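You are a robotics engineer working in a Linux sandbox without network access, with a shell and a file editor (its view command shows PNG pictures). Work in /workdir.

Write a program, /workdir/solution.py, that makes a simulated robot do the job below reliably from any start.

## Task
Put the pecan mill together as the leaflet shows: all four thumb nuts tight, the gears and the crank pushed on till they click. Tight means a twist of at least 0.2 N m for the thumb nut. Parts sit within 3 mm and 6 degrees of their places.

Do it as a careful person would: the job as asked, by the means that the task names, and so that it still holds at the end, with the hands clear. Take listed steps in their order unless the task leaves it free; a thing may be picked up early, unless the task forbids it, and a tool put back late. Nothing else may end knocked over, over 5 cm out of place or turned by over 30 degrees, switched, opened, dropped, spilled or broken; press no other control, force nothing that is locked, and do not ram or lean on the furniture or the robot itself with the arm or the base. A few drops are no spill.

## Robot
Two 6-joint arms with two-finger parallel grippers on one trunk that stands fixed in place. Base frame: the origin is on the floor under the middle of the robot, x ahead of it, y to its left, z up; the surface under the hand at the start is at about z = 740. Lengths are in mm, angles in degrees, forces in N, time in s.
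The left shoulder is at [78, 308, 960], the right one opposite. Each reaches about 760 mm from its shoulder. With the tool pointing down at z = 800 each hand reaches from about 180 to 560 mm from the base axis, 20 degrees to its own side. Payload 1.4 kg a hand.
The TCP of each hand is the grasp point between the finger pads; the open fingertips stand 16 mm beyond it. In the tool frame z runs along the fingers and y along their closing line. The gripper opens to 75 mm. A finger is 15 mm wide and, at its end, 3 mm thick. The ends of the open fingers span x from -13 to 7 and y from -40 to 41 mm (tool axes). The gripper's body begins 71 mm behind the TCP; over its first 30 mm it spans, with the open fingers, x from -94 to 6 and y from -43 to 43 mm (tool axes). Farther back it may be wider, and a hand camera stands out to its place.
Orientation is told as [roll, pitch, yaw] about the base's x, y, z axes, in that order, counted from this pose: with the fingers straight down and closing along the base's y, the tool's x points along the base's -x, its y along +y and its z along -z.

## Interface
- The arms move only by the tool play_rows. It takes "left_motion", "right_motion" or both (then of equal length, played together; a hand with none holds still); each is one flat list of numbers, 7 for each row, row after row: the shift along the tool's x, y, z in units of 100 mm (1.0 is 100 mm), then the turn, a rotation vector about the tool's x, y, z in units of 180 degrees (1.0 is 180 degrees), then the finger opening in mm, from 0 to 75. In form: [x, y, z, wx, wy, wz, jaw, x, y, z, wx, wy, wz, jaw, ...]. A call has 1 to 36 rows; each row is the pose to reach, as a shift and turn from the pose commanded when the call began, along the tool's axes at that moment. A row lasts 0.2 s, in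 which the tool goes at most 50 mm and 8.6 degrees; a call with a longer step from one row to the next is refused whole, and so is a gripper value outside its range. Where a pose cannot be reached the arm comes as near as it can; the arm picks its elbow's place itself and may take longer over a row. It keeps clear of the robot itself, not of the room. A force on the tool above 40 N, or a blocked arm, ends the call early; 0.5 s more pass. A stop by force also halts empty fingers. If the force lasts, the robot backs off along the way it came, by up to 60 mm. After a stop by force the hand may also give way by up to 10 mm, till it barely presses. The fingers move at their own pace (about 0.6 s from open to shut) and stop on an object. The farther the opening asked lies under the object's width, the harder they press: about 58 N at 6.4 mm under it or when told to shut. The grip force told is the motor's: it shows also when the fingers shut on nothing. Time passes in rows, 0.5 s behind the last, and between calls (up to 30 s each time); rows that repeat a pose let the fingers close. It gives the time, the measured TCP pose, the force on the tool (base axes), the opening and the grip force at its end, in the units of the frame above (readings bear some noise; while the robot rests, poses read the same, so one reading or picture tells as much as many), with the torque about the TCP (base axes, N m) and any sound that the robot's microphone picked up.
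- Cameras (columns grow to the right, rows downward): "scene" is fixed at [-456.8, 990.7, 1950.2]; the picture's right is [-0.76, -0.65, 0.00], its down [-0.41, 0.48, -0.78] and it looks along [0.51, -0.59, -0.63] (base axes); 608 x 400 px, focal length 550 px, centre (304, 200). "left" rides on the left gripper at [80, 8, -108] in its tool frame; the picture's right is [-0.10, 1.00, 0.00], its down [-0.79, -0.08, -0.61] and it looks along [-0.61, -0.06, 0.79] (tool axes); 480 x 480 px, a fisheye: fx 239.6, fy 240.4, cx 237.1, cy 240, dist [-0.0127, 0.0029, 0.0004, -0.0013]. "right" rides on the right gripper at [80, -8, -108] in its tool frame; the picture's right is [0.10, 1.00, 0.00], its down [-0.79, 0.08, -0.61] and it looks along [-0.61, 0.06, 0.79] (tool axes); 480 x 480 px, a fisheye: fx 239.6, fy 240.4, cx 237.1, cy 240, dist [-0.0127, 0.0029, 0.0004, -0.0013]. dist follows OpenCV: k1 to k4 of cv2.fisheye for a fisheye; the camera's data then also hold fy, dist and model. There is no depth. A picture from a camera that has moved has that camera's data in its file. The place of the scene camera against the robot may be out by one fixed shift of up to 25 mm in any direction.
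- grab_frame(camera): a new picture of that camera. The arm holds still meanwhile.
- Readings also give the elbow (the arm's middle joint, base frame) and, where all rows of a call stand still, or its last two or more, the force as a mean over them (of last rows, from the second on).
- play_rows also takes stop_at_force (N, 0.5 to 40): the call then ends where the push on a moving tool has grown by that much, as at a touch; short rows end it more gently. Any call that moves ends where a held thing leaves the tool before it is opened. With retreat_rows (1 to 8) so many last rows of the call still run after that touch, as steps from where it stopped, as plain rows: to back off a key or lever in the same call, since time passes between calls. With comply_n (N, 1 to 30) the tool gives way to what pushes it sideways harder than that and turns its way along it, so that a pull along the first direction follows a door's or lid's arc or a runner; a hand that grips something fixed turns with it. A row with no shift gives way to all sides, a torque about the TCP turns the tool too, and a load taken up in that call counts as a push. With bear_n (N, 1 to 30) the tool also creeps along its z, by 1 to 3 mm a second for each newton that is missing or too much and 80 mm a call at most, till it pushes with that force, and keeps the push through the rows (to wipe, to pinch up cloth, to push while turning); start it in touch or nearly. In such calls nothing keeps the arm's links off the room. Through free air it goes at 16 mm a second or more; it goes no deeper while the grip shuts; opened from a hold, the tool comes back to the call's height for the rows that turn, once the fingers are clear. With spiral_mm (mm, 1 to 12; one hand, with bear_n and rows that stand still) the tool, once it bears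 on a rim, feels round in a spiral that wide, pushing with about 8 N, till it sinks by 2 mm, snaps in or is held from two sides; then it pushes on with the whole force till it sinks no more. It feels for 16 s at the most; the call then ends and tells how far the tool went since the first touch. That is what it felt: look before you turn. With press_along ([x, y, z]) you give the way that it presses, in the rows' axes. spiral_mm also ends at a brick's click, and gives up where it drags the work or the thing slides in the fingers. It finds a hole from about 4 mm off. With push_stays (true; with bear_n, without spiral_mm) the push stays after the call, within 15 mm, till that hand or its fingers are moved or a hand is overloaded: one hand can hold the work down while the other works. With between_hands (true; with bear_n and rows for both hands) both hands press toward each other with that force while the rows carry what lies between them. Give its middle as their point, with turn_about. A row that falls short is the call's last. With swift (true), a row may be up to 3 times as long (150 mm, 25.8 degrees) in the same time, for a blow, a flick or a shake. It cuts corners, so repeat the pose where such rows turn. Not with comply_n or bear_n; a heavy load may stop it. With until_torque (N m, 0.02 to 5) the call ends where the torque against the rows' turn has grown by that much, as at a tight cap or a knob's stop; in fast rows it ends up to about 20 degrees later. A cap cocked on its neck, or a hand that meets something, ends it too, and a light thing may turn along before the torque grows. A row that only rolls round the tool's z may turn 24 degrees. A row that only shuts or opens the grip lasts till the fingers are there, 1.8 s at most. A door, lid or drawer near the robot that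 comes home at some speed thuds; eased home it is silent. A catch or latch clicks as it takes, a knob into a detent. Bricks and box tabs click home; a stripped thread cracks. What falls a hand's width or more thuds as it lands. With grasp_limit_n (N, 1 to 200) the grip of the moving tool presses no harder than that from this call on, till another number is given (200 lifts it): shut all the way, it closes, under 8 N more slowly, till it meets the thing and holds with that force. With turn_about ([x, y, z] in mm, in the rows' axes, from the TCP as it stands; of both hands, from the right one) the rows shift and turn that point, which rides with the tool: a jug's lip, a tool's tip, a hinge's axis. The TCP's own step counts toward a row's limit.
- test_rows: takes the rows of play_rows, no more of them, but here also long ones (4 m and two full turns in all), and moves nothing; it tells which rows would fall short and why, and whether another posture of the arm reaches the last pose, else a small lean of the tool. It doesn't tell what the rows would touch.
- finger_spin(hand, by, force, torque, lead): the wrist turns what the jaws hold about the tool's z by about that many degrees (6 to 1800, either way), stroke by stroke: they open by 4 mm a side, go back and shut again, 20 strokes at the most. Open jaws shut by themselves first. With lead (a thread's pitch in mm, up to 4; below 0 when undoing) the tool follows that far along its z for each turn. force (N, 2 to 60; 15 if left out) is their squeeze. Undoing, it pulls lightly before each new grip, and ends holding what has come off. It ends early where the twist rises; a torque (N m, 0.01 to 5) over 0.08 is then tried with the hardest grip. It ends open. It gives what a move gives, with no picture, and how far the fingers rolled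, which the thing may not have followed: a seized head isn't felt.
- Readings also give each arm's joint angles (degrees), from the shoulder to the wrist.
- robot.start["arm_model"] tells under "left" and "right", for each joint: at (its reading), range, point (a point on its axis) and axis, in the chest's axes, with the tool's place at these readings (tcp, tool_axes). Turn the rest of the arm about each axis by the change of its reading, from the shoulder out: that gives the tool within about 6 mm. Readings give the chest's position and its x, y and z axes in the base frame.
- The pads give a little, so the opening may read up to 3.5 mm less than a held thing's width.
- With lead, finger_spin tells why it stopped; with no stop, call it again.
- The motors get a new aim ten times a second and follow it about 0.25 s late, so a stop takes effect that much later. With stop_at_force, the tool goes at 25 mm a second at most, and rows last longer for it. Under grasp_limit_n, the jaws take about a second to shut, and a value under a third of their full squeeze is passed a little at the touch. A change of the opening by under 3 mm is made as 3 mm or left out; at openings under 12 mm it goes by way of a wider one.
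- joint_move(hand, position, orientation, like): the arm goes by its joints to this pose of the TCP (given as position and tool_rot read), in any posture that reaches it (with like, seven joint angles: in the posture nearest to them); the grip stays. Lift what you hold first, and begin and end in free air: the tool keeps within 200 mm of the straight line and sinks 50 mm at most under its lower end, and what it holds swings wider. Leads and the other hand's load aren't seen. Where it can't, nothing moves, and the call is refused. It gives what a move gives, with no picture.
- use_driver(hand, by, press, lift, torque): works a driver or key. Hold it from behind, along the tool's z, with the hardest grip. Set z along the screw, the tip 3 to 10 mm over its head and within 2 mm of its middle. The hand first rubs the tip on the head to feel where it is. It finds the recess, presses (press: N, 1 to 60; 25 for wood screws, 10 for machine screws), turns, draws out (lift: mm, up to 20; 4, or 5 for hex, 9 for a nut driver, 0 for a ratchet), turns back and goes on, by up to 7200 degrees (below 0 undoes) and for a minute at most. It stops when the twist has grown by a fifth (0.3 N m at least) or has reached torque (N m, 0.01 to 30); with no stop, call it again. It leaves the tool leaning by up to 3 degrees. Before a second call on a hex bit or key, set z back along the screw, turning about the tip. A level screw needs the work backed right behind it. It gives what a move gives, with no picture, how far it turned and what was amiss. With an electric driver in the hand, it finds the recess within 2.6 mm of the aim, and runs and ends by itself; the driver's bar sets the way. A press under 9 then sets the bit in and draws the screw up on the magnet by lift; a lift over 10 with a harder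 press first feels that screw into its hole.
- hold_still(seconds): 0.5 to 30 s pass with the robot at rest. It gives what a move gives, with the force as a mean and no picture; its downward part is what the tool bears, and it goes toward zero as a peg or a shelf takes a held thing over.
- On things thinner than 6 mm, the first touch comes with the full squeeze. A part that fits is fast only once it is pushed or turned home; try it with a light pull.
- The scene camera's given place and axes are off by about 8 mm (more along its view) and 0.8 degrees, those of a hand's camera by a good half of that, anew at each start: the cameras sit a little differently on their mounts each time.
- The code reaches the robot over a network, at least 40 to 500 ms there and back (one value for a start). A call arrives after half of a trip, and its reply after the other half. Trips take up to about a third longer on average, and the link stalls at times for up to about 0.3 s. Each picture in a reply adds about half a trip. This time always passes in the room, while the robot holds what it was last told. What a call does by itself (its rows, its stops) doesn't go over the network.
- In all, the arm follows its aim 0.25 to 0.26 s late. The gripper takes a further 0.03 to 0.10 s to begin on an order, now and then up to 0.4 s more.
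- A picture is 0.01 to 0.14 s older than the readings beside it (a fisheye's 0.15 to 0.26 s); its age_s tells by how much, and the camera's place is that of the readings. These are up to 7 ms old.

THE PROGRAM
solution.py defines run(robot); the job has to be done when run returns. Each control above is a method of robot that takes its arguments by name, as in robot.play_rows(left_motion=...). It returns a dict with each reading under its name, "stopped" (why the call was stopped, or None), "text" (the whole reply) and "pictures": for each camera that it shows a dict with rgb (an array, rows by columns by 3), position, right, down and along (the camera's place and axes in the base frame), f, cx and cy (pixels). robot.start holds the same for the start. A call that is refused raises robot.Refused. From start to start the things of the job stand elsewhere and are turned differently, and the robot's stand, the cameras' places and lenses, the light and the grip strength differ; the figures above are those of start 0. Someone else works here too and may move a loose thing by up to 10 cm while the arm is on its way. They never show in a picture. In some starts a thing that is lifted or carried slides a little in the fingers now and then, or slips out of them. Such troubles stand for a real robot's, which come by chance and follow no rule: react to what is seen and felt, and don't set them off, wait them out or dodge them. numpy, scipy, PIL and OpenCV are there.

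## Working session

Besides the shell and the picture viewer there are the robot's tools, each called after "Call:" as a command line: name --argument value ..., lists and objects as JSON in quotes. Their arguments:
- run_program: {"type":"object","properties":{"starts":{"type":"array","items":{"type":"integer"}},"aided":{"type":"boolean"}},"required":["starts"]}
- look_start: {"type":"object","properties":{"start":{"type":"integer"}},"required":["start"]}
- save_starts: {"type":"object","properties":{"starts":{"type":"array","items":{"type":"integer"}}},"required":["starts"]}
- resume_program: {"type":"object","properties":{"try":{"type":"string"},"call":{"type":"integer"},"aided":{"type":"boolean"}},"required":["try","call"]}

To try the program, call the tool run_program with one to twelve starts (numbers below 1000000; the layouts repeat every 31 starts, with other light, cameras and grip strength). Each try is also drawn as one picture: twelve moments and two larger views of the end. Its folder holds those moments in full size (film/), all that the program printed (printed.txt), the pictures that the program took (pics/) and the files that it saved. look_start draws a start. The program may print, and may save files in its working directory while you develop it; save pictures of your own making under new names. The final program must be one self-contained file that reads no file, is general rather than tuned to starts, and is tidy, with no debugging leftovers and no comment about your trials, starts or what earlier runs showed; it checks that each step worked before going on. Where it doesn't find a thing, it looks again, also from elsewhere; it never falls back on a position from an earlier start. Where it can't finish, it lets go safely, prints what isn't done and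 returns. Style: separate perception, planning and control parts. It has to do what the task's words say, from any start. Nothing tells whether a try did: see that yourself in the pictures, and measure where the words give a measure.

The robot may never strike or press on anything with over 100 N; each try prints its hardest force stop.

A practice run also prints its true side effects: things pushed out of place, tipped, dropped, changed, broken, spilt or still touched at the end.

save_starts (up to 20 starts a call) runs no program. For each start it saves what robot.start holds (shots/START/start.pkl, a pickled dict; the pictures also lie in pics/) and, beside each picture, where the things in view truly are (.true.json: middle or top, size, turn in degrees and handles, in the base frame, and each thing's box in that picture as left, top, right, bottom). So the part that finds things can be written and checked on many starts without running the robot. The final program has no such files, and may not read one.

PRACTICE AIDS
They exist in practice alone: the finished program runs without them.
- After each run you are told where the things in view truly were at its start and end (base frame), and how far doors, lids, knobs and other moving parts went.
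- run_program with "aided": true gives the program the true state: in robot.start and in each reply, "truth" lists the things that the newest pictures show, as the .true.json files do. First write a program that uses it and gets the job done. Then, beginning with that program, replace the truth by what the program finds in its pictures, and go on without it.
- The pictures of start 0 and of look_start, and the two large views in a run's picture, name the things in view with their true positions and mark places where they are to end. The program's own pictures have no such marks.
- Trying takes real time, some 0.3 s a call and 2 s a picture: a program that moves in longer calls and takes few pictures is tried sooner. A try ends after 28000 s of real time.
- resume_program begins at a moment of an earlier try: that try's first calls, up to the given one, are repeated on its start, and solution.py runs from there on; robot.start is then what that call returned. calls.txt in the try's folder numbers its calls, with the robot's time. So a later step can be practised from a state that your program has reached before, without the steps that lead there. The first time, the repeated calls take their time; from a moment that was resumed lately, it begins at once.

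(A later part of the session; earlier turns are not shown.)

```bash
cd /workdir; cat src/43_finder.py src/44_sights.py src/48_bench.py
```

```text
# ---------------------------------------------------------------- perception: finding parts

PAINTS = ("grey", "silver", "black", "white", "blue", "brass", "brown", "wooden")
LAYERS = np.array([4.0, 13.0, 22.0, 31.0, 42.0])
CELL = 4.0


def ramp(value, zero, one):
    return np.clip((value - zero) / (one - zero), 0, 1)


def paint_maps(view, window=np.s_[:, :]):
    """For each pixel and each of the paints, how well they agree: from 0 to 255."""
    light, red, blue = cv2.split(view.tint(window))
    rgb = np.float32(view.rgb[window]) + 8
    bluish = np.maximum(ramp(blue, 0.4, 0.55), ramp(rgb[..., 2] / rgb[..., 0], 1.1, 1.3) * ramp(red, -0.15, -0.25))
    grey = ramp(blue, 0.05, 0.15) * ramp(blue, 0.55, 0.42) * ramp(red, -0.01, -0.08)
    black = np.maximum(grey * ramp(light, 0.0, -0.35), ramp(light, -0.7, -1.1) * ramp(blue, -0.3, -0.1) * ramp(red, 0.25, 0.1))
    white = ramp(blue, 0.02, 0.11) * (1 - bluish) * ramp(red, 0.01, -0.05) * ramp(light, -0.7, -0.25)
    brown = ramp(red + 0.55 * blue, 0.02, 0.06) * ramp(light, -0.05, -0.2) * ramp(red, 0.35, 0.25) * ramp(blue, -0.2, -0.08)
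    wooden = ramp(abs(light), 0.12, 0.35) * ramp(blue, 0.13, 0.06) * ramp(blue, -0.6, -0.4) * ramp(red, 0.4, 0.3)
    return np.uint8(255 * np.dstack([grey, grey, black, white, bluish, ramp(blue, -0.3, -0.55), brown, wooden]))


def sight_lines(view, screens, rim=0):
    """The pixels that are taken neither by the hand nor by the screens (shapes with their places on the bench)."""
    mask, there = np.zeros_like(view.open_sight, np.uint8), inv(view.camera)
    for shape, place in screens:
        mask |= silhouette(view, shape, there @ place)
    return view.open_sight & (cv2.dilate(mask, np.ones((2 * rim + 1,) * 2)) == 0)


@lru_cache(maxsize=None)
def stencils(kind, rest):
    """For each turn of a lying part, weights on the cells round it: for its paints inside it, against them beside it."""
    place, period = (kind.rests + kind.tumbles)[rest]
    half = int(np.hypot(*apply(place, kind.shape.corners)[:, :2].T).max() / CELL) + 5
    grid = np.stack(np.meshgrid(*[CELL * np.arange(-half, half + 1)] * 2, LAYERS, indexing="ij"), axis=-1)
    coats = {paint: Shape([Piece(p.corners) for p in kind.shape.pieces if p.paint == paint])
             for paint in {p.paint for p in kind.shape.pieces} - {None}}
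    found = {}
    for yaw in np.arange(0, max(period, 1), 15 if half < 22 else 10):
        points = apply(inv(spin(Z, yaw) @ place), grid.reshape(-1, 3))
        depths = {paint: coat.depth(points).reshape(grid.shape[:-1]) for paint, coat in coats.items()}
        depths, found[yaw] = {paint: depth for paint, depth in depths.items() if depth.min() < 1}, []
        for paint, depth in depths.items():
            inside = ramp(depth, 1.5, -1.5)
            beside = (depth.min(axis=2, keepdims=True) > 7) & (depth < 15) & inside.any(axis=(0, 1))
            weights = (inside / inside.sum() - beside / beside.sum()) / len(depths)
            found[yaw] += [(PAINTS.index(paint), layer, np.float32(weights[..., layer]))
                           for layer in range(len(LAYERS)) if weights[..., layer].any()]
    return found


Guess = namedtuple("Guess", "score kind place usual")


class PaintVotes:
    """For cells above a stretch of the bench, the share of the pictures that show each paint there."""

    def __init__(self, views, screens, low=(100, -720), high=(900, 720)):
        self.grid = bench_grid(CELL, TABLE + LAYERS, low, high).astype(np.float32)
        votes, seen = np.zeros(self.grid.shape[:-1] + (len(PAINTS),), np.float32), np.float32(0.02)
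        for view in views:
            points = apply(np.float32(inv(view.camera)), self.grid)
            pixels = view.project(points)
            weight = view.sample(pixels, np.uint8(sight_lines(view, screens)))
            weight *= (250 / np.linalg.norm(points, axis=-1)) ** 4
            votes += weight[..., None] * view.sample(pixels, paint_maps(view))
            seen = seen + weight
        self.shares = np.ascontiguousarray((votes / (255 * seen[..., None])).transpose(3, 2, 0, 1))

    def guesses(self, kind, count, fallen):
        """The likeliest spots for a kind of part; for each the ways that it may lie there, the best first."""
        rests = kind.rests + kind.tumbles * fallen
        ways = [(rest, yaw) for rest in range(len(rests)) for yaw in stencils(kind, rest)]
        scores = np.array([sum(cv2.filter2D(self.shares[paint, layer], -1, weights)
                               for paint, layer, weights in stencils(kind, rest)[yaw]) for rest, yaw in ways])
        best = scores.max(axis=0)
        peaks = np.argwhere((best >= cv2.dilate(best, np.ones((9, 9)))) & (best > 0.1))
        for i, j in peaks[np.argsort(-best[tuple(peaks.T)])[:count]]:
            near = np.s_[max(i - 4, 0):i + 5, max(j - 4, 0):j + 5]
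            spots = self.grid[near][:, :, 0, :2].reshape(-1, 2)
            guesses = [Guess(score[near].max(), kind, flat_pose(*spots[score[near].argmax()], yaw, TABLE) @ rests[rest].place, rest == 0)
                       for (rest, yaw), score in zip(ways, scores)]
            yield sorted((g for g in guesses if g.score > 0.6 * best[i, j]), key=lambda g: -g.score)


def screens_for(view, things):
    there = inv(view.camera)
    return [view.hand] + [(shape, there @ place, 1.0) for shape, place in things]


def near_things(things, spot, reach=170):
    return [(shape, place) for shape, place in things if np.linalg.norm(apply(place, shape.centre) - spot) < shape.radius + reach]


def best_views(views, shape, place, things, count):
    """The pictures that show a thing the largest and least hidden."""
    points = apply(place, shape.centre + 0.6 * (shape.corners[::len(shape.corners) // 8] - shape.centre))
    rated = []
    for view in views:
        camera = view.camera
        clear = view.sample(view.project(apply(inv(camera), points)), np.uint8(view.open_sight))[:] > 0
        for screen, at in things:
            clear &= ~screen.hides(apply(inv(at), points), apply(inv(at), camera[:3, 3]), 3.0)
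        rated.append(clear.mean() ** 2 / np.linalg.norm(camera[:3, 3] - points.mean(axis=0)))
    return [views[k] for k in np.argsort(rated)[::-1][:count] if rated[k] > 1 / 900]


def paint_match(view, shape, place, screens):
    """By how much more a shape's paints show within its outline than round it."""
    whole = silhouette(view, shape, place)
    window = cv2.dilate(whole, np.ones((13, 13)))
    x, y, w, h = cv2.boundingRect(window)
    crop, sight = np.s_[y:y + h, x:x + w], view.open_sight.copy()
    for screen, at, _ in screens[1:]:
        sight &= (silhouette(view, screen, at) == 0) | (at[2, 3] > place[2, 3])
    around = (window > cv2.dilate(whole, np.ones((5, 5))))[crop] & sight[crop]
    if not around.any():
        return 0.0
    maps, matches = paint_maps(view, crop) / 255, []
    for paint in {p.paint for p in shape.pieces} - {None}:
        within = (silhouette(view, shape, place, [p for p in shape.pieces if p.paint == paint]) & sight)[crop] > 0
        if within.any():
            shown = maps[..., PAINTS.index(paint)]
            matches.append(shown[within].mean() - shown[around].mean())
    return np.mean(matches or [0.0])


Find = namedtuple("Find", "score kind place sightings likeness", defaults=((), 0.0))


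def measure(kind, start, views, screens, calibration):
    """Fits a lying part in several pictures at once, and rates how well it matches them: above 1 is a match."""
    shape, place = kind.shape, start
    doubts = [calibration.doubt(view, start) for view in views]
    for reach, sideways, yaw in ((9, 6, 6), (4, 1.5, 1.5)):
        loose = bench_doubt(place, sideways, min(sideways, kind.lift), yaw)
        fits = [search_shape(view, shape, inv(view.camera) @ place, doubt + loose, hidden, reach)
                for view, doubt, hidden in zip(views, doubts, screens)]
        measures = [(view.camera @ fit.place, (fit_noise(fit) + doubt) / (fit.score + 0.01) ** 2)
                    for view, fit, doubt in zip(views, fits, doubts)]
        place = merge(start, bench_doubt(start, 20, kind.lift, 20, 0.02), measures)
        if np.mean(sorted(fit.score for fit in fits)[-3:]) < 0.55 * kind.pass_mark:
            return Find(0.0, kind, start)
    matches = np.array(sorted((fit.score, paint_match(view, shape, fit.place, hidden)) for view, fit, hidden in zip(views, fits, screens)))
    score = matches[-3:].mean(axis=0) @ (1, 0.3) / kind.pass_mark
    likeness = matches.mean(axis=0).sum() if kind.small else score * sum(fit.count for fit in fits) ** (0.25 * (kind is BOX))
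    return Find(score, kind, place, list(zip(views, fits)), likeness)


def examine(guesses, views, things, calibration):
    """Tries the ways that a part may lie at a spot against the edges in the best pictures."""
    kind, spot = guesses[0].kind, guesses[0].place
    things = near_things(things, spot[:3, 3])
    views = best_views(views, kind.shape, spot, things, 5)
    if len(views) < 2:
        return Find(0.0, kind, spot)
    screens = [screens_for(view, things) for view in views]

    def promise(guess):
        return 0.5 * guess.score + 0.05 * guess.usual + np.mean([
            likely_shifts(view, kind.shape, inv(view.camera) @ guess.place, hidden, 9, 1)[0][1]
            for view, hidden in zip(views[:3], screens)])

    rivals, finds = sorted(guesses[:60 if kind.small else 24], key=promise, reverse=True) if len(guesses) > 1 else guesses, []
    while rivals and len(finds) < (7 if kind.small else 3 + len(kind.tumbles) // 2) and (not finds or finds[0][0].score > 0):
        finds.append((measure(kind, rivals[0].place, views, screens, calibration), rivals[0]))
        rivals = [g for g in rivals if gap(g.place, finds[-1][1].place @ kind.turns)[1].min() > 40]
    likest = max(finds, key=lambda tried: tried[0].likeness * (1 + (0.02 if kind.small else 0.04) * tried[1].usual))[0]
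    return likest._replace(score=max(find.score for find, _ in finds))


def overlaps(kind, place, things):
    core = apply(place, kind.shape.centre + 0.7 * (kind.balls[:, :3] - kind.shape.centre))
    return any(np.mean(shape.depth(apply(inv(at), core)) < (3 if kind.small else 7)) > 0.3 for shape, at in near_things(things, place[:3, 3], 60))


def find_parts(kind, count, fallen, votes, views, things, calibration):
    """Up to so many matches or near matches for a kind of part, apart from the things that are known."""
    finds = []
    for guesses in votes.guesses(kind, 8 + 4 * count, fallen):
        taken = things + [(kind.shape, find.place) for find in finds if find.score > 1.08]
        if len(taken) == len(things) + count:
            break
        if not overlaps(kind, guesses[0].place, taken):
            finds.append(examine(guesses, views, taken, calibration))
    chosen = []
    for find in sorted(finds, key=lambda find: -find.score):
        if find.score > 0.75 and not overlaps(kind, find.place, things + [(kind.shape, other.place) for other in chosen]):
            chosen.append(find)
    return chosen[:count]


def bare_share(views, screens):
    """For each cell of the bench, the share of the pictures that show nothing there but wood or the screens."""
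    grid = bench_grid(CELL)[:, :, 0]
    votes = seen = 0.1
    for view in views:
        light, red, blue = cv2.split(view.tint(np.s_[:, :]))
        rough = cv2.morphologyEx(light, cv2.MORPH_GRADIENT, np.ones((3, 3)))
        bare = ramp(rough, 0.22, 0.12) * ramp(abs(blue + 0.05), 0.2, 0.13) * ramp(abs(red + 0.5 * blue), 0.07, 0.04)
        points = apply(inv(view.camera), grid)
        pixels = view.project(points)
        weight = view.sample(pixels, np.uint8(sight_lines(view, screens, 5))) * np.minimum(1, 330 / np.linalg.norm(points, axis=-1)) ** 4
        votes, seen = votes + weight * view.sample(pixels, cv2.erode(bare, np.ones((3, 3)))), seen + weight
    return votes / seen
# ---------------------------------------------------------------- perception: taking stock, and close looks

def take_stock(views, wanted, bench, calibration, around=None, reach=220, mark=1.0):
    """Looks for so many parts of each kind, all over the bench or round a spot, on which a poorer match than the mark will do.

    Returns the finds, and the spots at which something nearly matched.
    """
    def passes(find):
        if Part(find.kind, find.place, bench.tried[find.kind]).strikes > 4:
            return find.score > 1
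        return find.score > (0.85 if around is not None and np.linalg.norm(find.place[:2, 3] - around[:2]) < 12 else mark)

    things = [thing for thing in bench.things() if thing[0] is not CRADLE or not set(ROLLERS) & set(wanted)] + [(CHEST, np.eye(4))]
    window = () if around is None else (around[:2] - reach, around[:2] + reach)
    votes, found, doubtful = PaintVotes(views, [things[0], things[-1]], *window), [], []
    for kind, count in wanted.items():
        finds = find_parts(kind, count, kind in bench.handled, votes, views, things, calibration)
        sure = [find for find in finds if passes(find)]
        found, things = found + sure, things + [(kind.shape, find.place) for find in sure]
        doubtful += [find.place[:3, 3] for find in finds if not passes(find)]
    return found, doubtful


def settle(finds, calibration):
    """Calibrates the arms on found parts as well, and gives the places that follow."""
    marks = [Landmark(find.place, find.kind.lift) for find in finds]
    for mark, find in zip(marks, finds):
        for view, fit in find.sightings:
            if fit.score > 0.45:
                calibration.add(view, mark, fit)
    calibration.solve(3)
    return [mark.place for mark in marks]


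def least_seen(views, bench, count, around=None):
    """The free spots within reach, or round a spot, that the pictures show the worst."""
    grid, things = bench_grid(CELL, TABLE + 10)[:, :, 0], bench.things() + [(CHEST, np.eye(4))]
    seen = 0.0
    for view in views:
        points = apply(inv(view.camera), grid)
        seen = seen + view.sample(view.project(points), np.uint8(sight_lines(view, things))) / np.linalg.norm(points, axis=-1) ** 4
    near = np.min([np.linalg.norm(CELLS - arm_base(side)[:2], axis=-1) for side in SIGNS], axis=0) < 750
    near &= around is None or np.linalg.norm(CELLS - around[:2], axis=-1) < 170
    taken = np.any([footprint(thing) for thing in things[:-1]], axis=0)
    free = near & (distance_transform_edt(~bench.top) < 120 / CELL) & (distance_transform_edt(~taken) > 12 / CELL)
    seen = np.where(free & (bench.clutter[0][0].depth(grid.reshape(-1, 3) + 40 * Z).reshape(free.shape) > 0), seen, np.inf)
    for _ in range(count):
        spot = grid[np.unravel_index(seen.argmin(), seen.shape)]
        seen = np.where(np.linalg.norm(grid - spot, axis=-1) < 130, np.inf, seen)
        yield spot


def sight_part(view, kind, place, things, doubt):
    """Where a part is, near a place, by one picture from close by; and how well it matches: above 1 is a match."""
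    screens = screens_for(view, near_things(things, place[:3, 3]))
    fit = search_shape(view, kind.shape, inv(view.camera) @ place, doubt, screens, 24)
    score = (fit.score + 0.3 * paint_match(view, kind.shape, fit.place, screens)) / kind.pass_mark
    note(view, f"{kind.name} {score:.2f} {fit.count}", (kind.shape, fit.place, screens))  #D
    return merge(place, doubt, [(view.camera @ fit.place, fit_noise(fit))]), score


def sight_held(view, kind, tool, doubt, usual):
    """The hand's pose in the axes of the part that it holds, its match, and whether the part has slid in the fingers.

    The doubt says how far the given pose may be out along the camera's line of sight, and in its lean.
    """
    def doubts(across, along, lean):
        carry = adjoint(tool @ spin(Y, -36))
        return carry @ spread(across, 0.5, along, 1.5, lean, 1.5) @ carry.T

    guess, screens = inv(tool @ view.arm.mount), [view.hand]
    reaches, doubt = ((4, 3, 2), 0.25) if kind.small else ((10, 6, 3, 2), min(doubt, 1))
    best = kept = fit_shape(view, kind.shape, guess, doubts(2, 1.4 * doubt, 3 * doubt), screens, reaches)
    for angle in (0, 12, -12, 24, -24, 36, -36)[:1 if kind.small else 7] if kept.score < 0.85 * usual else ():
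        turned = inv(view.arm.mount) @ spin(Y, angle) @ inv(tool)
        slid = search_shape(view, kind.shape, turned, doubts(6, 0.5, 1) if kind.small else doubts(6, 6, 6), screens, 20)
        step = pose_step(view.arm.mount @ kept.place @ inv(view.arm.mount @ slid.place))
        if abs(step[1]) < 3 and np.linalg.norm(step[[0, 2, 4]]) > 3:
            shown = edge_extent(view, kind.shape, slid.place, screens) / edge_extent(view, kind.shape, kept.place, screens)
            handicap = 0.08 + abs(angle) / 600 + max(0, np.hypot(step[0], step[2]) - 10) / 50
            best = max(best, slid._replace(score=slid.score * min(1, shown / 0.85) - handicap), key=lambda fit: fit.score)
    seen = inv(view.arm.mount @ best.place)
    return seen, best.score, best is not kept and bool(np.linalg.norm(pose_step(inv(tool) @ seen)[[0, 2, 4]]) > 3)


def sight_grip(view, kind, grip, tool, fingers, things):
    """The pose of another hand, which stands at a tool pose, in the axes of the part that it holds; and its match."""
    doubt = adjoint(grip) @ (spread(4, 2, 4, 1, 1, 1) if kind.small else spread(5, 1, 5, 1.5, 5, 1.5)) @ adjoint(grip).T
    seen, match = max((sight_part(view, kind, tool @ spin(Y, angle) @ inv(grip), things + [(fingers, tool)], doubt)
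                       for angle in (0, 7, -7, 14, -14)[:1 if kind.small else 5]), key=lambda sight: sight[1])
    return inv(seen) @ tool, match


FRAME_WITH_HOPPER = Shape(frame_pieces() + [piece.moved(shift(z=TOP)) for piece in hopper_pieces()], 4.0)


def sight_mill(view, bench, calibration, held=(), sideways=3.0, yaw=1.0):
    """Where the mill stands by one picture from close by, and how well it matches."""
    shape = FRAME_WITH_HOPPER if HOPPER_SEAT in bench.seated else FRAME
    screens = screens_for(view, near_things(bench.things(HOPPER_SEAT)[1:], bench.mill[:3, 3]) + list(held))
    guess, doubt = inv(view.camera) @ bench.mill, calibration.doubt(view, bench.mill) + bench_doubt(bench.mill, sideways, 0.5, yaw)
    fit = fit_shape(view, shape, guess, doubt, screens, (8, 5, 3, 2, 2))
    for angle in (0, -4 * yaw, 4 * yaw):
        if fit.score < 0.55:
            start = likely_shifts(view, shape, guess @ spin(Z, angle), screens, 36, 1)[0][0]
            fit = max(fit, fit_shape(view, shape, guess, 4 * doubt, screens, (10, 6, 3, 2, 2), start), key=lambda f: f.score)
    note(view, f"mill {fit.score:.2f} {fit.count}", (shape, fit.place, screens), *[(s, inv(view.camera) @ p, [view.hand]) for s, p in held])  #D
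    return view.camera @ fit.place, fit.score
# ---------------------------------------------------------------- planning: what is known of the bench

CELLS = bench_grid(CELL)[:, :, 0, :2]


def cell_of(points):
    index = np.round((points[..., :2] - CELLS[0, 0]) / CELL).astype(int)
    return tuple(np.clip(index[..., k], 0, CELLS.shape[k] - 1) for k in (0, 1))


def footprint(*things):
    """The cells within the convex outline of shapes at their places."""
    rows, columns = cell_of(np.vstack([apply(place, shape.corners) for shape, place in things]))
    return cv2.fillConvexPoly(np.zeros(CELLS.shape[:2], np.uint8), cv2.convexHull(np.int32(np.c_[columns, rows])), 1) > 0


def opened(cells, size):
    return cv2.morphologyEx(np.uint8(cells), cv2.MORPH_OPEN, np.ones((size, size))) > 0


class Clutter:
    """Whatever else stands on the bench, as an obstacle. Wide things are taken to rise away from the robot."""

    def __init__(self, covered):
        height = np.float32(opened(covered, 9))[::2, ::2]
        for row in range(1, len(height)):
            height[row] *= min(1, row) * np.minimum(height[row - 1] + 4 * CELL, 270)
        levels = np.arange(1, 330, 2 * CELL)
        self.distance = np.float16(2 * CELL * distance_transform_edt(height[..., None] < levels) - CELL)
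        self.corners = np.array([[*CELLS[0, 0], TABLE], [*CELLS[-1, -1], TABLE + 270]])

    def depth(self, points):
        rows, columns = cell_of(points)
        levels = np.clip(np.round((points[:, 2] - TABLE) / (2 * CELL)).astype(int), 0, self.distance.shape[2] - 1)
        return self.distance[rows // 2, columns // 2, levels]


def grounded(kind, place):
    """A measured place of a part, raised if it has the part sunk in the bench."""
    return shift(z=max(0.0, TABLE - apply(place, kind.shape.corners)[:, 2].min())) @ place


def repeat_costs(tried, tools):
    """What some tool poses cost for being like those that have been tried."""
    return sum(4 * (np.add(*gap(tool, tools)) < 22) for tool in tried)


class Part:
    def __init__(self, kind, place, tried=()):
        self.kind, self.place = kind, grounded(kind, place)
        self.tried = tried  # tool poses at which a part of its kind has not been taken well
        self.put_back = 0  # how often it has been laid down again for want of a sure hold

    @property
    def doubt(self):
        return bench_doubt(self.place, 6, self.kind.lift, 4)

    @property
    def strikes(self):
        return sum(gap(tool, self.place)[0] < 70 for tool in self.tried)


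class Bench:
    """The mill's place, the places of its seated parts in its axes, the loose parts, and what else takes up room."""

    def __init__(self, mill):
        self.mill, self.seated, self.turned, self.loose, self.cradles = mill, {}, {}, [], []
        self.fixed, self.shunned = [], []  # parts that cannot be moved aside, and places of the mill that have not served
        self.spurned, self.handled = [], set()  # arms and grips that have not served, and kinds that may have fallen
        self.tried = defaultdict(list)
        self.covered, self.top, self.clutter = np.zeros(CELLS.shape[:2], bool), np.zeros(CELLS.shape[:2], bool), []

    def add(self, kind, place):
        self.loose.append(Part(kind, place, self.tried[kind]))
        if kind in ROLLERS and place[2, 3] > TABLE + 23.5:
            self.cradles.append((CRADLE, flat_pose(*place[:2, 3], heading(place[:3, 1]) - 90, place[2, 3])))
            self.match_rollers()

    def match_rollers(self):
        """Rollers that share a cradle point the same way, which the silver one's long shaft shows best."""
        pair = [part for kind in ROLLERS for part in self.loose if part.kind is kind and part.place[2, 3] > TABLE + 23.5]
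        if len(pair) == 2 and pair[0].place[:3, 1] @ pair[1].place[:3, 1] < -0.9:
            pair[0].place = pair[0].place @ spin(Z, 180)

    def lacking(self, *held):
        """How many parts of each kind are not accounted for."""
        known = [thing.kind for thing in [*self.loose, *self.seated, *held]]
        return {kind: count - known.count(kind) for kind, count in KIT.items() if count > known.count(kind)}

    def things(self, *without):
        """Shapes with their places, but for some loose parts or seats."""
        return ([(FRAME, self.mill)] + self.cradles
                + [(seat.kind.shape, self.mill @ place) for seat, place in self.seated.items() if seat not in without]
                + [(part.kind.shape, part.place) for part in self.loose if part not in without])

    def obstacles(self, *without):
        return [(ROBOT, np.eye(4))] + self.things(*without)

    def chart(self, bare):
        """Takes note of the cells that do not look bare. Between and behind the known things there surely is bench."""
        things = self.things()
        self.top |= footprint(*things, *[(shape, shift(150, 100 * i) @ place) for shape, place in things for i in SIGNS])
        self.covered = opened(~bare, 2)
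        self.clutter = [(Clutter(self.covered & ~footprint(*things)), np.eye(4))]

    def room(self, without=(), kept_free=False):
        """For each cell the distance to the nearest thing; the bench is taken to end just beyond its sure part."""
        taken = self.covered | kept_free | (distance_transform_edt(~self.top) > 12 / CELL)
        for thing in self.things(*without):
            taken |= footprint(thing)
        return CELL * distance_transform_edt(~taken)
```

```bash
cd /workdir; cat src/45_kit.py; cat runs/049_start219/printed.txt; echo ----; cat runs/049_start233/printed.txt; ls runs | tail -30
```

```text
# ---------------------------------------------------------------- planning: how parts are held and where they go

Grip = namedtuple("Grip", "tool width cost")
Rest = namedtuple("Rest", "place period")  # a part's place over a spot of the bench, and the turn that leaves it alike
SPINS = np.array([spin(Z, a) for a in range(0, 360, 15)])
FINGER_PADS = ((-3, 0, 0), (-1, 0, 8))


def carried(poses, balls):
    """The balls at each of the poses."""
    centres = balls[:, :3] @ poses[..., :3, :3].swapaxes(-1, -2) + poses[..., None, :3, 3]
    return np.concatenate([centres, np.broadcast_to(balls[:, 3:], centres.shape[:-1] + (1,))], axis=-1)


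def pinches(spot, closing, width, pads=FINGER_PADS, cost=0.0, either_way=False):
    """Grips with the pads on a spot of a part, closing along an axis, the fingers coming from all round it."""
    y = unit(closing)
    x = unit(np.cross(y, Z if abs(y[2]) < 0.9 else X))
    base = pose(spot, np.c_[x, y, np.cross(x, y)])
    return [Grip(base @ spin(Z, flip) @ spin(Y, angle) @ shift(*np.negative(pad)), width, cost + pad[2] / 16)
            for flip in ((0, 180) if either_way else (0,)) for angle in range(0, 360, 10) for pad in pads]


class Kind:
    """A kind of part: its shape, the turns that leave it alike, the ways that it can lie, and the grips that it allows."""

    def __init__(self, name, pieces, turns, rests, grips, pass_mark, weight, pitch=2.0, lift=0.3, skew_limit=12, margin=0.3, tips=()):
        self.name, self.shape, self.turns, self.rests = name, Shape(pieces, pitch), np.array(turns), rests
        self.tumbles = [self._tipped(unit(down)) for down in tips]  # the ways that it may lie after a fall
        self.pass_mark, self.weight, self.lift, self.skew_limit = pass_mark, weight, lift, skew_limit
        self.small = self.shape.radius < 30  # too small for a picture to tell its distance and its lean
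        skin = Shape(pieces, 7.0).outline(1e4 * unit((1, 2, 3)))[0]
        self.balls = np.c_[skin, np.full(len(skin), 1.5)]
        self.grips = [grip for grip in grips if self._clears(grip, margin)]
        lying = carried(rests[0].place @ np.array([g.tool for g in self.grips]), hand_balls(40))
        self.handy = (lying[..., 2] - lying[..., 3]).min(axis=1) > 1.5  # the grips that the bench top leaves room for

    def _tipped(self, down):
        place = pose(rotation=Rotation.align_vectors([-Z, X], [down, np.cross(down, (1, 2, 3))], (1e6, 1))[0].as_matrix())
        place = place @ shift(*-self.shape.centre)
        return Rest(shift(z=-apply(place, self.shape.corners)[:, 2].min()) @ place, 360 if any(down[:2]) else self.rests[0].period)

    def _clears(self, grip, margin):
        """True if the open fingers come to a grip without touching the part."""
        ways = (carried(grip.tool @ shift(z=-back), hand_balls(grip.width + 6)) for back in (0, 7, 14, 21, 28, 36))
        return all(np.min(self.shape.depth(balls[:, :3]) - balls[:, 3]) > margin for balls in ways)


@lru_cache(maxsize=None)
def hand_balls(jaw):
    """Balls (x, y, z, radius; tool axes) that fill the fingers, the gripper's body and its camera."""
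    balls = []
    sections = np.array(FINGER[::-1])
    for z in (14, 11, 7, 3, -1, -5, -10, -15, -21, -28, -36, -46, -58):
        back, front, thick = [np.interp(z, sections[:, 0], sections[:, k]) for k in (1, 2, 3)]
        for x in np.linspace(back + thick / 2, front - thick / 2, 5):
            balls += [(x, side * (jaw + thick) / 2, z, thick / 2) for side in SIGNS]
    balls += [(x, y, -82, 17) for x in (-82, -56, -30, -5) for y in (-32, -11, 11, 32)]
    balls += [(-44, 0, z, 38) for z in (-110, -135, -166)] + [(x, 0, -110, 13) for x in (5, 20, 35, 50, 65)]
    return np.array(balls + [(80, y, -108, 22) for y in (-8, 8)])


def bearing_kind(paint, height, notched_on_top):
    grips = [g for x, cost in ((0, 0), (-8, 0.3), (8, 0.3), (-32, 2), (32, 2))
             for g in pinches((x, 0, height - 7), Y, 10, ((-3, 0, 8),), cost)]
    grips += [g for x in (-32, 32) for g in pinches((x, 0, height / 2), Z, height, ((0, 0, 12),), 2, True)]
    grips += [g for x in (-32, 0, 32) for g in pinches((x, 0, 7), Y, 10, ((-3, 0, 8),), 2.5) if g.tool[2, 2] > 0.6]
    rests = [Rest(shift(), 180), Rest(shift(y=height / 2, z=5) @ LEVEL, 360)]
    return Kind(f"{paint} bearing", bearing_pieces(paint, height, notched_on_top), SPINS[::12], rests, grips, 0.76, 0.2,
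                lift=3, skew_limit=48, tips=(X, Z))


def roller_kind(name, paint, crank_end):
    ends = [Grip(pose((dx, 0, 23.5), np.diag([-1, 1, -1])) @ spin(Z, flip), 65, 0) for flip in (0, 180) for dx in (-3, 0, 3)]
    return Kind(name, roller_pieces(paint, crank_end), [spin(Y, a) for a in range(0, 360, 6)],
                [Rest(shift(z=z), 360) for z in (29, 18)], ends + pinches((0, 0, 0), X, 36, ((-3, 0, 2),), 1), 0.63, 3.0, lift=4)


def hopper_kind():
    wall = pinches((0, -35.5, 48), (0, 0.984, 0.179), 3.2, ((-3, 0, 2),), either_way=True)
    grips = wall + [g._replace(tool=spin(Z, 90) @ g.tool) for g in wall]
    grips += [g for x, y in ((0, -44), (-79, 0)) for g in pinches((x, y, PLATE / 2), Z, PLATE, ((0, 0, 6),), 6, True)
              if g.tool[:2, 2] @ unit((x, y)) < -0.9]
    return Kind("hopper", hopper_pieces(), SPINS[::12], [Rest(shift(), 180)], grips, 0.7, 3.4, pitch=3,
                tips=(Z, (0, -4, 1), (-17, 0, 15)))


def box_kind():
    spots = [((i * 33.9, y, 34), X, cost) for i in SIGNS for y, cost in ((-22, 0), (38, 0.5))]
    spots += [((i * 17, y, 35), Y, cost) for i in SIGNS for y, cost in ((-39.4, 0.5), (56.4, 1))]
    grips = [g for spot, closing, cost in spots for g in pinches(spot, closing, 3.2, ((-3, 0, 3),), cost, True)]
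    grips += [g for g in pinches((0, -54, 22), X, 16, ((0, 0, 7),), 4, True) if g.tool[2, 2] > 0.4]
    return Kind("catch box", box_pieces(), SPINS[:1], [Rest(shift(), 360)], grips, 0.64, 0.8, pitch=3, margin=2.5, tips=(X, -X, Y, Z))


def pushed_box_kind():
    """The catch box with, for grips, the poses in which open fingers touch its front on both sides of the knob, or shut ones the knob."""
    both = [(g, -41, 47) for a in (-25, 0, 25) for g in pinches((0, 0, 18), turn(Y, a) @ X, 36, ((0, 0, 15),), abs(a) / 80, True)]
    shut = [(g, -41 - KNOB_OUT, 31) for a in range(0, 180, 30) for g in pinches((0, 0, 19), turn(Y, a) @ X, -4, ((0, 0, 15),), 1.2, True)]
    shut += [(g._replace(tool=spin(X, a) @ g.tool), -41 - KNOB_OUT, 31) for a in (20, 30)
             for g in pinches((0, 0, 19), Y, -4, ((0, 0, 15),), 1.2, True) if g.tool[2, 2] < -0.7]
    pushes = []
    for grip, front, height in both + shut:
        if grip.tool[1, 2] > 0.3 and grip.tool[2, 2] < 0:
            balls = carried(grip.tool, hand_balls(grip.width + 6))
            reach = (balls[:, 1] + balls[:, 3])[balls[:, 2] < height].max()
            pushes.append(Grip(shift(y=front - 0.5 - reach) @ grip.tool, grip.width, grip.cost - 15 / 16))
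    return Kind("catch box", box_pieces(), SPINS[:1], [Rest(shift(), 360)], pushes, 0.64, 0.0, pitch=3)


def head_on(grip, degrees=31):
    """True for a grip on a hub that can push hard along the hub's axis."""
    return grip.tool[2, 2] < -np.cos(np.radians(degrees)) and np.hypot(*grip.tool[:2, 3]) < 12


def gear_kind(paint, weight):
    grips = [g for g in pinches((0, 0, 16), Y, 20, ((-1, 0, 9), (0, 0, 11), (0, 0, 13))) if head_on(g)]
    grips += [g for g in pinches((0, 0, 4.5), Y, 42, ((0, 0, 10),), 2) if g.tool[2, 2] > 0.1]
    return Kind(f"{paint} gear", gear_pieces(paint), SPINS, [Rest(shift(), 0)], grips, 0.72, weight, tips=(Y, (0, 18, 17), Z))


def crank_kind():
    rests = [Rest(shift(y=30, z=12.3) @ spin(X, 2.8) @ spin(Y, 85 * i) @ shift(z=-20), 360) for i in SIGNS] + [Rest(shift(y=30), 360)]
    grips = [g._replace(cost=g.cost + 2 + 2 * g.tool[2, 2]) for a in range(0, 180, 45) for z in (13, 15)
             for g in pinches((0, 0, z), turn(Z, a) @ Y, 21, ((0, 0, 10),), (z - 13) / 4, True) if head_on(g, 95)]
    grips += pinches((0, -31, 2.5), Z, 4, ((0, 0, 10),), 1, True)
    return Kind("crank", crank_pieces(), SPINS[:1], rests, grips, 0.76, 0.8, margin=1.5)


def frame_kind():
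    webs = [g for i in SIGNS for y in (-20, -10, 0, 10, 20) for z in (112, 124, 137)
            for g in pinches((47 * i, y, z), X, 6, ((-3, 0, 0),), (abs(y) + z - 112) / 40, True)]
    walls = [g for x, y in STUDS for z in (115, 135) for g in pinches((x, y, z), Y, 18, ((-3, 0, 0),), 1.5, True)]
    return Kind("mill frame", frame_pieces(), SPINS[:1], [Rest(shift(), 360)], webs + walls, 0.5, 25.0, pitch=4)


def knob_grips(height, width):
    return [g for a in (0, 30, 60) for g in pinches((0, 0, height), turn(Z, a) @ Y, width)]


def guard_kind():
    grips = knob_grips(37, 13.6) + [g for g in pinches((0, 21, 2), Z, 4, ((0, 0, 9),), 2, True) if g.tool[1, 2] < -0.6]
    return Kind("finger guard", guard_pieces(), SPINS[::6], [Rest(shift(), 90)], grips, 0.76, 0.3, tips=((0, 9, 4),))


def lid_kind():
    grips = knob_grips(31, 24) + [g for g in pinches((0, 34, 10.7), Z, 4.5, ((0, 0, 9),), 2, True) if g.tool[1, 2] < -0.6]
    return Kind("hopper lid", lid_pieces(), SPINS[::6], [Rest(shift(), 90)], grips, 0.76, 0.3, tips=((0, 31, 39), Z))


def nut_kind():
    grips = pinches((0, 0, 11), Y, 26, ((0, 0, 7), (0, 0, 10)))
    grips += [g for g in pinches((0, 0, 11), Y, 26, ((0, 0, 12),), 1) if g.tool[2, 2] > 0.5]
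    return Kind("thumb nut", nut_pieces(), SPINS, [Rest(shift(), 0)], grips, 0.97, 0.1, tips=((0, 7, -10), Y, Z))


MILL, BOX, HOPPER, CRANK = frame_kind(), box_kind(), hopper_kind(), crank_kind()
WHITE, BLUE = bearing_kind("white", 25, True), bearing_kind("blue", 34.5, False)
BLACK_ROLLER, SILVER_ROLLER = roller_kind("black roller", "black", False), roller_kind("silver roller", "silver", True)
ROLLERS = BLACK_ROLLER, SILVER_ROLLER
BLACK_GEAR, BRASS_GEAR = gear_kind("black", 0.3), gear_kind("brass", 1.0)
GUARD, LID, NUT = guard_kind(), lid_kind(), nut_kind()
KIT = {BLUE: 2, BRASS_GEAR: 1, BLACK_GEAR: 1, HOPPER: 1, LID: 1, BLACK_ROLLER: 1, SILVER_ROLLER: 1, CRANK: 1, GUARD: 1, NUT: 4,
       BOX: 1, WHITE: 2}  # those that are easiest to tell come first
PLAY = {BOX: 8.0, WHITE: 7.0, BLUE: 7.0, HOPPER: 6.0, NUT: 4.5, BLACK_GEAR: 9.0, BRASS_GEAR: 9.0, CRANK: 9.0}  # mm short, yet in


class Seat:
    """A part's place in the mill's axes, the way that it comes from (up to where it is free), how far short of its
    place it stops before it is screwed or pressed home, the grips that serve, and by how much it must come from above."""

    def __init__(self, kind, place, lead, short=0.0, serves=lambda grip: True, rise=0.0):
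        self.kind, self.place, self.out, self.lead = kind, place, unit(lead), np.linalg.norm(lead) - short
        self.hover = (self.lead + 12) * self.out + rise * Z  # where the hand takes aim
        self.serves, self.serving = serves, np.array([serves(grip) for grip in kind.grips])
        self.play = PLAY.get(kind, 3.5)
        self.twist = 9.0 if kind in (BLACK_GEAR, BRASS_GEAR) else 1.5  # degrees, to and fro, where it catches
        self.stops = shift(*short * self.out) @ place @ (SPINS if kind is CRANK else kind.turns)


BOX_START = Seat(BOX, shift(0, -66, 7.5), -52 * Y, rise=16)
BOX_SEAT = Seat(BOX, shift(0, -22.3, 8), -47 * Y)
BOX_PUSH = Seat(pushed_box_kind(), BOX_SEAT.place, -52 * Y)
WHITE_SEATS = [Seat(WHITE, shift(0, y, SILL), 68 * Z) for y in (SLOT_Y, -SLOT_Y)]
ROLLER_SEATS = [Seat(kind, shift(x, 0, AXLE_Z), 45 * Z) for kind, x in zip(ROLLERS, (-AXLE_X, AXLE_X))]
BLUE_SEATS = [Seat(BLUE, shift(0, y, AXLE_Z), 43 * Z) for y in (SLOT_Y, -SLOT_Y)]
HOPPER_SEAT = Seat(HOPPER, shift(z=TOP), 28 * Z)
NUT_SEATS = [Seat(NUT, shift(x, y, TOP + PLATE + 1), 24 * Z, 7) for x, y in STUDS]
PRESS_SEATS = [Seat(BLACK_GEAR, shift(-AXLE_X, -55, AXLE_Z) @ LEVEL, -26 * Y, 3, head_on),
               Seat(BRASS_GEAR, shift(AXLE_X, -55, AXLE_Z) @ LEVEL, -43 * Y, 3, head_on),
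               Seat(CRANK, shift(AXLE_X, -75, AXLE_Z) @ LEVEL, -24 * Y, 3, lambda grip: head_on(grip, 75))]
GUARD_SEAT = Seat(GUARD, shift(z=157), 61 * Z)
LID_SEAT = Seat(LID, shift(z=202), 20 * Z)
LEAFLET = [BOX_SEAT, *WHITE_SEATS, *ROLLER_SEATS, *BLUE_SEATS, HOPPER_SEAT, *NUT_SEATS, *PRESS_SEATS, GUARD_SEAT, LID_SEAT]
Trying again: the left arm stopped: stopped in row 1 (left hand): the force on the tool passed its limit at 45 N (the readings are from after the stop); the commanded pose is now the measured one.
Trying again: the left arm stopped: stopped in row 1 (left hand): the force on the tool passed its limit at 40 N (the readings are from after the stop); the commanded pose is now the measured one.
Trying again: the fingers have missed the white bearing.
Trying again: the blue bearing lies a little elsewhere.
Trying again: the fingers have missed the blue bearing.
Trying again: the fingers have missed the blue bearing.
Trying again: the fingers have missed the blue bearing.
Trying again: the blue bearing lies a little elsewhere.
Trying again: the blue bearing lies a little elsewhere.
Trying again: the fingers have missed the blue bearing.
Trying again: the fingers have missed the blue bearing.
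Trying again: the blue bearing lies a little elsewhere.
Trying again: the fingers have missed the blue bearing.
Trying again: the blue bearing lies a little elsewhere.
Trying again: the fingers have missed the blue bearing.
Trying again: the fingers have missed the blue bearing.
Trying again: the fingers have missed the blue bearing.
Giving up: the fingers have missed the blue bearing. Not done: putting the blue bearing in; putting the hopper in; putting the thumb nut in; tightening the thumb nut; putting the thumb nut in; tightening the thumb nut; putting the thumb nut in; tightening the thumb nut; putting the thumb nut in; tightening the thumb nut; putting the black gear in; putting the brass gear in; putting the crank in; putting the finger guard in; putting the hopper lid in.
----
Trying again: the catch box sits askew in the right hand.
Trying again: the left arm stopped: stopped in row 3 (left hand): the held thing left the tool; the commanded pose is now the measured one.
Trying again: the fingers have missed the white bearing.
Trying again: the fingers have missed the white bearing.
Trying again: the fingers have missed the white bearing.
Trying again: the fingers have missed the white bearing.
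Trying again: the fingers have missed the white bearing.
Trying again: the left arm stopped: stopped in row 1 (left hand): the force on the tool passed its limit at 40 N (the readings are from after the stop); the commanded pose is now the measured one.
Trying again: the white bearing lies a little elsewhere.
Trying again: the fingers have missed the white bearing.
Trying again: the fingers have missed the white bearing.
Trying again: the white bearing lies a little elsewhere.
Trying again: the fingers have missed the white bearing.
Trying again: the fingers have missed the white bearing.
Giving up: the fingers have missed the white bearing. Not done: putting the white bearing in; putting the black roller in; putting the silver roller in; putting the blue bearing in; putting the blue bearing in; putting the hopper in; putting the thumb nut in; tightening the thumb nut; putting the thumb nut in; tightening the thumb nut; putting the thumb nut in; tightening the thumb nut; putting the thumb nut in; tightening the thumb nut; putting the black gear in; putting the brass gear in; putting the crank in; putting the finger guard in; putting the hopper lid in.
047_start197
047_start198
047_start199
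047_start200
047_start201
047_start202
048_start203
048_start204
048_start205
048_start206
048_start207
048_start208
048_start209
048_start210
048_start211
048_start212
048_start213
048_start214
049_start215
049_start216
049_start217
049_start218
049_start219
049_start220
049_start221
049_start225
049_start228
049_start230
049_start233
049_start245
```

```bash
cd /workdir; ls dev; ls runs/049_start233 runs/049_start233/pics | head -40; head -c 1500 runs/049_start233/calls.txt; cat runs/049_start233/pics/$(ls runs/049_start233/pics | grep json | sed -n 20p)
```

```text
a1.py
a2.py
a3.py
a4.py
a5.py
aside.py
b1.py
base.py
br.py
cam.py
d1.py
dat.py
drops.py
dry.py
e1.py
e10.py
e11.py
e12.py
e13.py
e14.py
e15.py
e2.py
e3.py
e4.py
e5.py
e6.py
e7.py
e8.py
e9.py
ed.py
endcheck.py
f1.py
f2.pkl
f2.py
fa.py
fa2.py
g1.py
g2.py
g3.py
g4.py
g5.py
g6.py
g7.py
held1.py
held2.py
held3.py
held4.py
heldlib.py
heldref0.pkl
heldref1.pkl
heldset.pkl
heldset.py
heldtrue.pkl
hf4.6.pkl
hf5.0.pkl
hf5.3.pkl
hf5.6.pkl
hf6.0.pkl
hf6.4.pkl
i1.py
i2.py
inv.py
inv2.py
k1.py
k2.pkl
k2.py
k3.py
last.py
lib.py
m1.pkl
m1.py
m2.pkl
m2.py
m3.py
map.py
mouth.py
names.py
nuts.py
off.py
p1.py
p2.pkl
p2.py
p3.py
p4.py
pa.py
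pb.py
pc.py
pd.py
pick.py
pics.py
probe.py
probe2.py
q.py
r1.py
raw.py
showp.py
side.py
slidtest.py
solution_048.py
solution_049.py
st.py
stable.py
t1.py
t2.py
t3.py
t4.py
t5.py
t6.py
t7.py
t8.py
tailpics.py
tl.sh
tumb.py
w.py
x.py
y.py
z.py
runs/049_start233:
calls.txt
film
film.png
pics
printed.txt
solution.py

runs/049_start233/pics:
000_left.json
000_left.png
000_right.json
000_right.png
000_scene.json
000_scene.png
003_left.json
003_left.png
007_right.json
007_right.png
009_left.json
009_left.png
012_left.json
012_left.png
016_left.json
016_left.png
019_left.json
019_left.png
022_left.json
022_left.png
024_left.json
024_left.png
028_right.json
028_right.png
031_right.json
031_right.png
035_right.json
035_right.png
038_right.json
038_right.png
041_right.json
1 0.8 s joint_move
2 3.0 s play_rows
3 3.0 s grab_frame
4 3.9 s joint_move
5 7.2 s play_rows
6 7.3 s grab_frame
7 9.6 s play_rows
8 9.6 s grab_frame
9 15.4 s play_rows
10 15.4 s grab_frame
11 23.3 s play_rows
12 24.4 s play_rows
13 24.5 s grab_frame
14 28.3 s play_rows
15 28.4 s grab_frame
16 34.8 s play_rows
17 34.9 s grab_frame
18 38.7 s play_rows
19 38.8 s grab_frame
20 43.0 s play_rows
21 45.2 s play_rows
22 45.2 s grab_frame
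23 50.9 s play_rows
24 50.9 s grab_frame
25 58.8 s play_rows
26 60.0 s play_rows
27 60.0 s grab_frame
28 63.8 s play_rows
29 63.9 s grab_frame
30 70.3 s play_rows
31 70.4 s grab_frame
32 74.2 s play_rows
33 74.3 s grab_frame
34 79.2 s play_rows
35 84.2 s play_rows
36 84.2 s grab_frame
37 91.1 s play_rows
38 91.1 s grab_frame
39 96.6 s play_rows
40 96.6 s grab_frame
41 103.9 s play_rows
42 104.0 s grab_frame
43 110.3 s play_rows
44 116.5 s play_rows
45 116.6 s grab_frame
46 121.8 s play_rows
47 121.9 s grab_frame
48 129.9 s play_rows
49 132.5 s play_rows
50 132.5 s grab_frame
51 138.8 s play_rows
52 138.9 s grab_frame
53 171.8 s play_rows
54 176.4 s play_rows
55 176.4 s grab_frame
56 184.4 s play_rows
57 186.6 s play_rows
58 186.6 s grab_frame
59 193.3 s play_rows
60 193.4 s grab_frame
61 196.5 s play_rows
62 200.1 s play_rows
63 200.2 s grab_frame
64 203.0 s play_rows
65 203.1 s grab_frame
66 207.1 s play_rows
67 207.2 s grab_frame
68 212.7 s play_rows
69 220.6 s play_rows
70 222.6 s play_rows
71 222.7 s grab_frame
72 224.7 s play_rows
73 224.7 s gra{"position": [399.8, 217.1, 1094.0], "right": [0.6586, -0.5897, 0.4674], "down": [-0.7504, -0.5618, 0.3483], "along": [0.0572, -0.5802, -0.8125], "f": 239.6, "cx": 237.1, "cy": 240.0, "fy": 240.4, "dist": [-0.0127, 0.0029, 0.0004, -0.0013], "model": "fisheye", "age_s": 0.247}
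```

```bash
cd /workdir; for d in runs/04[6-9]_*; do n=$(grep -c "^Trying again" $d/printed.txt); echo "== $d $n"; grep "^Trying again\|^Giving up" $d/printed.txt | cut -c14-90 | uniq -c; done | head -300
```

```text
== runs/046_start179 0
== runs/046_start180 0
== runs/046_start181 0
== runs/046_start182 0
== runs/046_start183 0
== runs/046_start184 0
== runs/046_start185 0
== runs/046_start186 0
== runs/046_start187 0
== runs/046_start188 0
== runs/046_start189 0
== runs/046_start190 0
== runs/047_start191 0
== runs/047_start192 0
== runs/047_start193 0
== runs/047_start194 0
== runs/047_start195 0
== runs/047_start196 0
== runs/047_start197 0
== runs/047_start198 0
== runs/047_start199 0
== runs/047_start200 0
== runs/047_start201 0
== runs/047_start202 0
== runs/048_start203 1
      1  the thumb nut is not where it was.
== runs/048_start204 4
      1  the silver roller has slid in the fingers.
      1  the blue bearing has slid in the fingers.
      1  the thumb nut is not where it was.
      1  the thumb nut sits askew in the right hand.
== runs/048_start205 2
      1  the blue bearing has slid in the fingers.
      1  the blue bearing is not where it was.
== runs/048_start206 0
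== runs/048_start207 0
== runs/048_start208 5
      1  the blue bearing has slid in the fingers.
      1  the hopper lid lies a little elsewhere.
      1  the right arm stopped: stopped in row 11 (right hand): the held thing left t
      1  the crank does not go in.
      1  the right arm stopped: stopped in row 8 (right hand): the held thing left th
== runs/048_start209 4
      1  the crank has slid in the fingers.
      1  the left arm stopped: stopped in row 11 (left hand): the held thing left the
      1  the hopper is not where it was.
      1  the crank lies a little elsewhere.
== runs/048_start210 2
      1  the silver roller is not where it was.
      1  the silver roller has slid in the fingers.
== runs/048_start211 3
      1  the black roller has slid in the fingers.
      1  the silver roller has slid in the fingers.
      1  the blue bearing has slid in the fingers.
== runs/048_start212 3
      2  the blue bearing has slid in the fingers.
      1  the brass gear does not click.
== runs/048_start213 2
      1  the right arm stopped: stopped in row 6 (right hand): the held thing left th
      1  the right arm stopped: stopped in row 8 (right hand): the held thing left th
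== runs/048_start214 13
      1  the left arm stopped: stopped in row 1 (left hand): the force on the tool pa
     12  the fingers have missed the blue bearing.
      1 e fingers have missed the blue bearing. Not done: putting the blue bearing in
== runs/049_start215 2
      1  the black roller does not go in.
      1  the left arm stopped: stopped in row 5 (left hand): the held thing left the 
== runs/049_start216 1
      1  the brass gear is not where it was.
== runs/049_start217 6
      3  there is no room for the thumb nut.
      1  the right arm stopped: stopped in row 6 (right hand): the held thing left th
      1  the hopper sits askew in the right hand.
      1  the black gear sits askew in the left hand.
== runs/049_start218 8
      1  the fingers have missed the silver roller.
      4  the thumb nut does not come tight.
      3  the fingers have missed the finger guard.
== runs/049_start219 17
      2  the left arm stopped: stopped in row 1 (left hand): the force on the tool pa
      1  the fingers have missed the white bearing.
      1  the blue bearing lies a little elsewhere.
      3  the fingers have missed the blue bearing.
      2  the blue bearing lies a little elsewhere.
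      2  the fingers have missed the blue bearing.
      1  the blue bearing lies a little elsewhere.
      1  the fingers have missed the blue bearing.
      1  the blue bearing lies a little elsewhere.
      3  the fingers have missed the blue bearing.
      1 e fingers have missed the blue bearing. Not done: putting the blue bearing in
== runs/049_start220 0
== runs/049_start221 9
      2  the thumb nut does not come tight.
      1  there is no place for the mill within reach.
      2  the thumb nut does not come tight.
      1  there is no place for the mill within reach.
      2  the thumb nut does not come tight.
      1  there is no place for the mill within reach.
== runs/049_start225 3
      1  the white bearing lies a little elsewhere.
      1  the black roller has slid in the fingers.
      1  the thumb nut sits askew in the left hand.
== runs/049_start228 1
      1  the right arm stopped: stopped in row 6 (right hand): the held thing left th
== runs/049_start230 1
      1  the hopper lid lies a little elsewhere.
== runs/049_start233 14
      1  the catch box sits askew in the right hand.
      1  the left arm stopped: stopped in row 3 (left hand): the held thing left the 
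      5  the fingers have missed the white bearing.
      1  the left arm stopped: stopped in row 1 (left hand): the force on the tool pa
      1  the white bearing lies a little elsewhere.
      2  the fingers have missed the white bearing.
      1  the white bearing lies a little elsewhere.
      2  the fingers have missed the white bearing.
      1 e fingers have missed the white bearing. Not done: putting the white bearing 
== runs/049_start245 6
      2  the black roller is not where it was.
      1  the thumb nut is not where it was.
      2  the right arm stopped: stopped in row 5 (right hand): the held thing left th
      1  the right arm stopped: stopped in row 4 (right hand): the held thing left th
```

```bash
cd /workdir; cat dev/tailpics.py; grep -n -i "stop" runs/049_start219/calls.txt | head; wc -l runs/049_start219/calls.txt; ls runs/049_start219/pics | grep png | tr '\n' ' '
```

```text
# tailpics.py run first count cols [step]: montage of a clean run's pictures (negative first counts from the end)
import sys,glob,re,cv2,numpy as np
r=glob.glob(f'/workdir/runs/{sys.argv[1]}*')[0]; a,n,c=map(int,sys.argv[2:5]); st=int(sys.argv[5]) if len(sys.argv)>5 else 1
ps=sorted(glob.glob(r+'/pics/*.png'),key=lambda f:int(re.match(r'\d+',f.split('/')[-1]).group())); print(len(ps))
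ims=[]
for p in ps[a:][::st][:n]:
    im=cv2.resize(cv2.imread(p)[30:400,55:425],(1900//c,)*2,interpolation=cv2.INTER_AREA)
    cv2.putText(im,f'{ps.index(p)} '+p.split('/')[-1][:-4],(5,20),0,0.6,(0,255,255),2); ims.append(im)
while len(ims)%c: ims.append(ims[0]*0)
cv2.imwrite('/workdir/v/t.jpg',np.vstack([np.hstack(ims[k:k+c]) for k in range(0,len(ims),c)]))
460 runs/049_start219/calls.txt
000_left.png 000_right.png 000_scene.png 003_left.png 007_right.png 009_left.png 012_left.png 016_left.png 019_left.png 022_left.png 024_left.png 028_right.png 031_right.png 035_right.png 038_right.png 041_right.png 043_right.png 047_left.png 051_left.png 054_left.png 057_left.png 061_right.png 065_right.png 071_right.png 075_right.png 078_right.png 105_right.png 109_left.png 111_left.png 115_left.png 119_left.png 124_left.png 139_left.png 142_right.png 149_left.png 151_left.png 157_left.png 159_left.png 168_left.png 170_left.png 174_left.png 177_left.png 179_right.png 182_left.png 197_left.png 201_left.png 203_left.png 217_left.png 220_left.png 224_left.png 226_left.png 229_left.png 231_left.png 233_left.png 235_left.png 249_left.png 251_left.png 262_left.png 264_left.png 275_left.png 277_left.png 285_left.png 288_left.png 290_right.png 296_left.png 313_left.png 316_left.png 318_left.png 323_left.png 327_left.png 332_left.png 344_left.png 348_left.png 350_left.png 356_left.png 359_left.png 364_left.png 376_left.png 378_left.png 381_left.png 383_left.png 390_left.png 392_left.png 396_left.png 399_left.png 401_right.png 404_left.png 415_left.png 417_left.png 419_left.png 427_left.png 429_left.png 436_left.png 438_left.png 441_left.png 444_left.png 446_left.png 453_left.png 455_left.png 463_left.png 466_left.png 468_left.png 475_left.png 478_left.png 480_left.png 490_left.png 492_left.png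 500_left.png 502_left.png 
```

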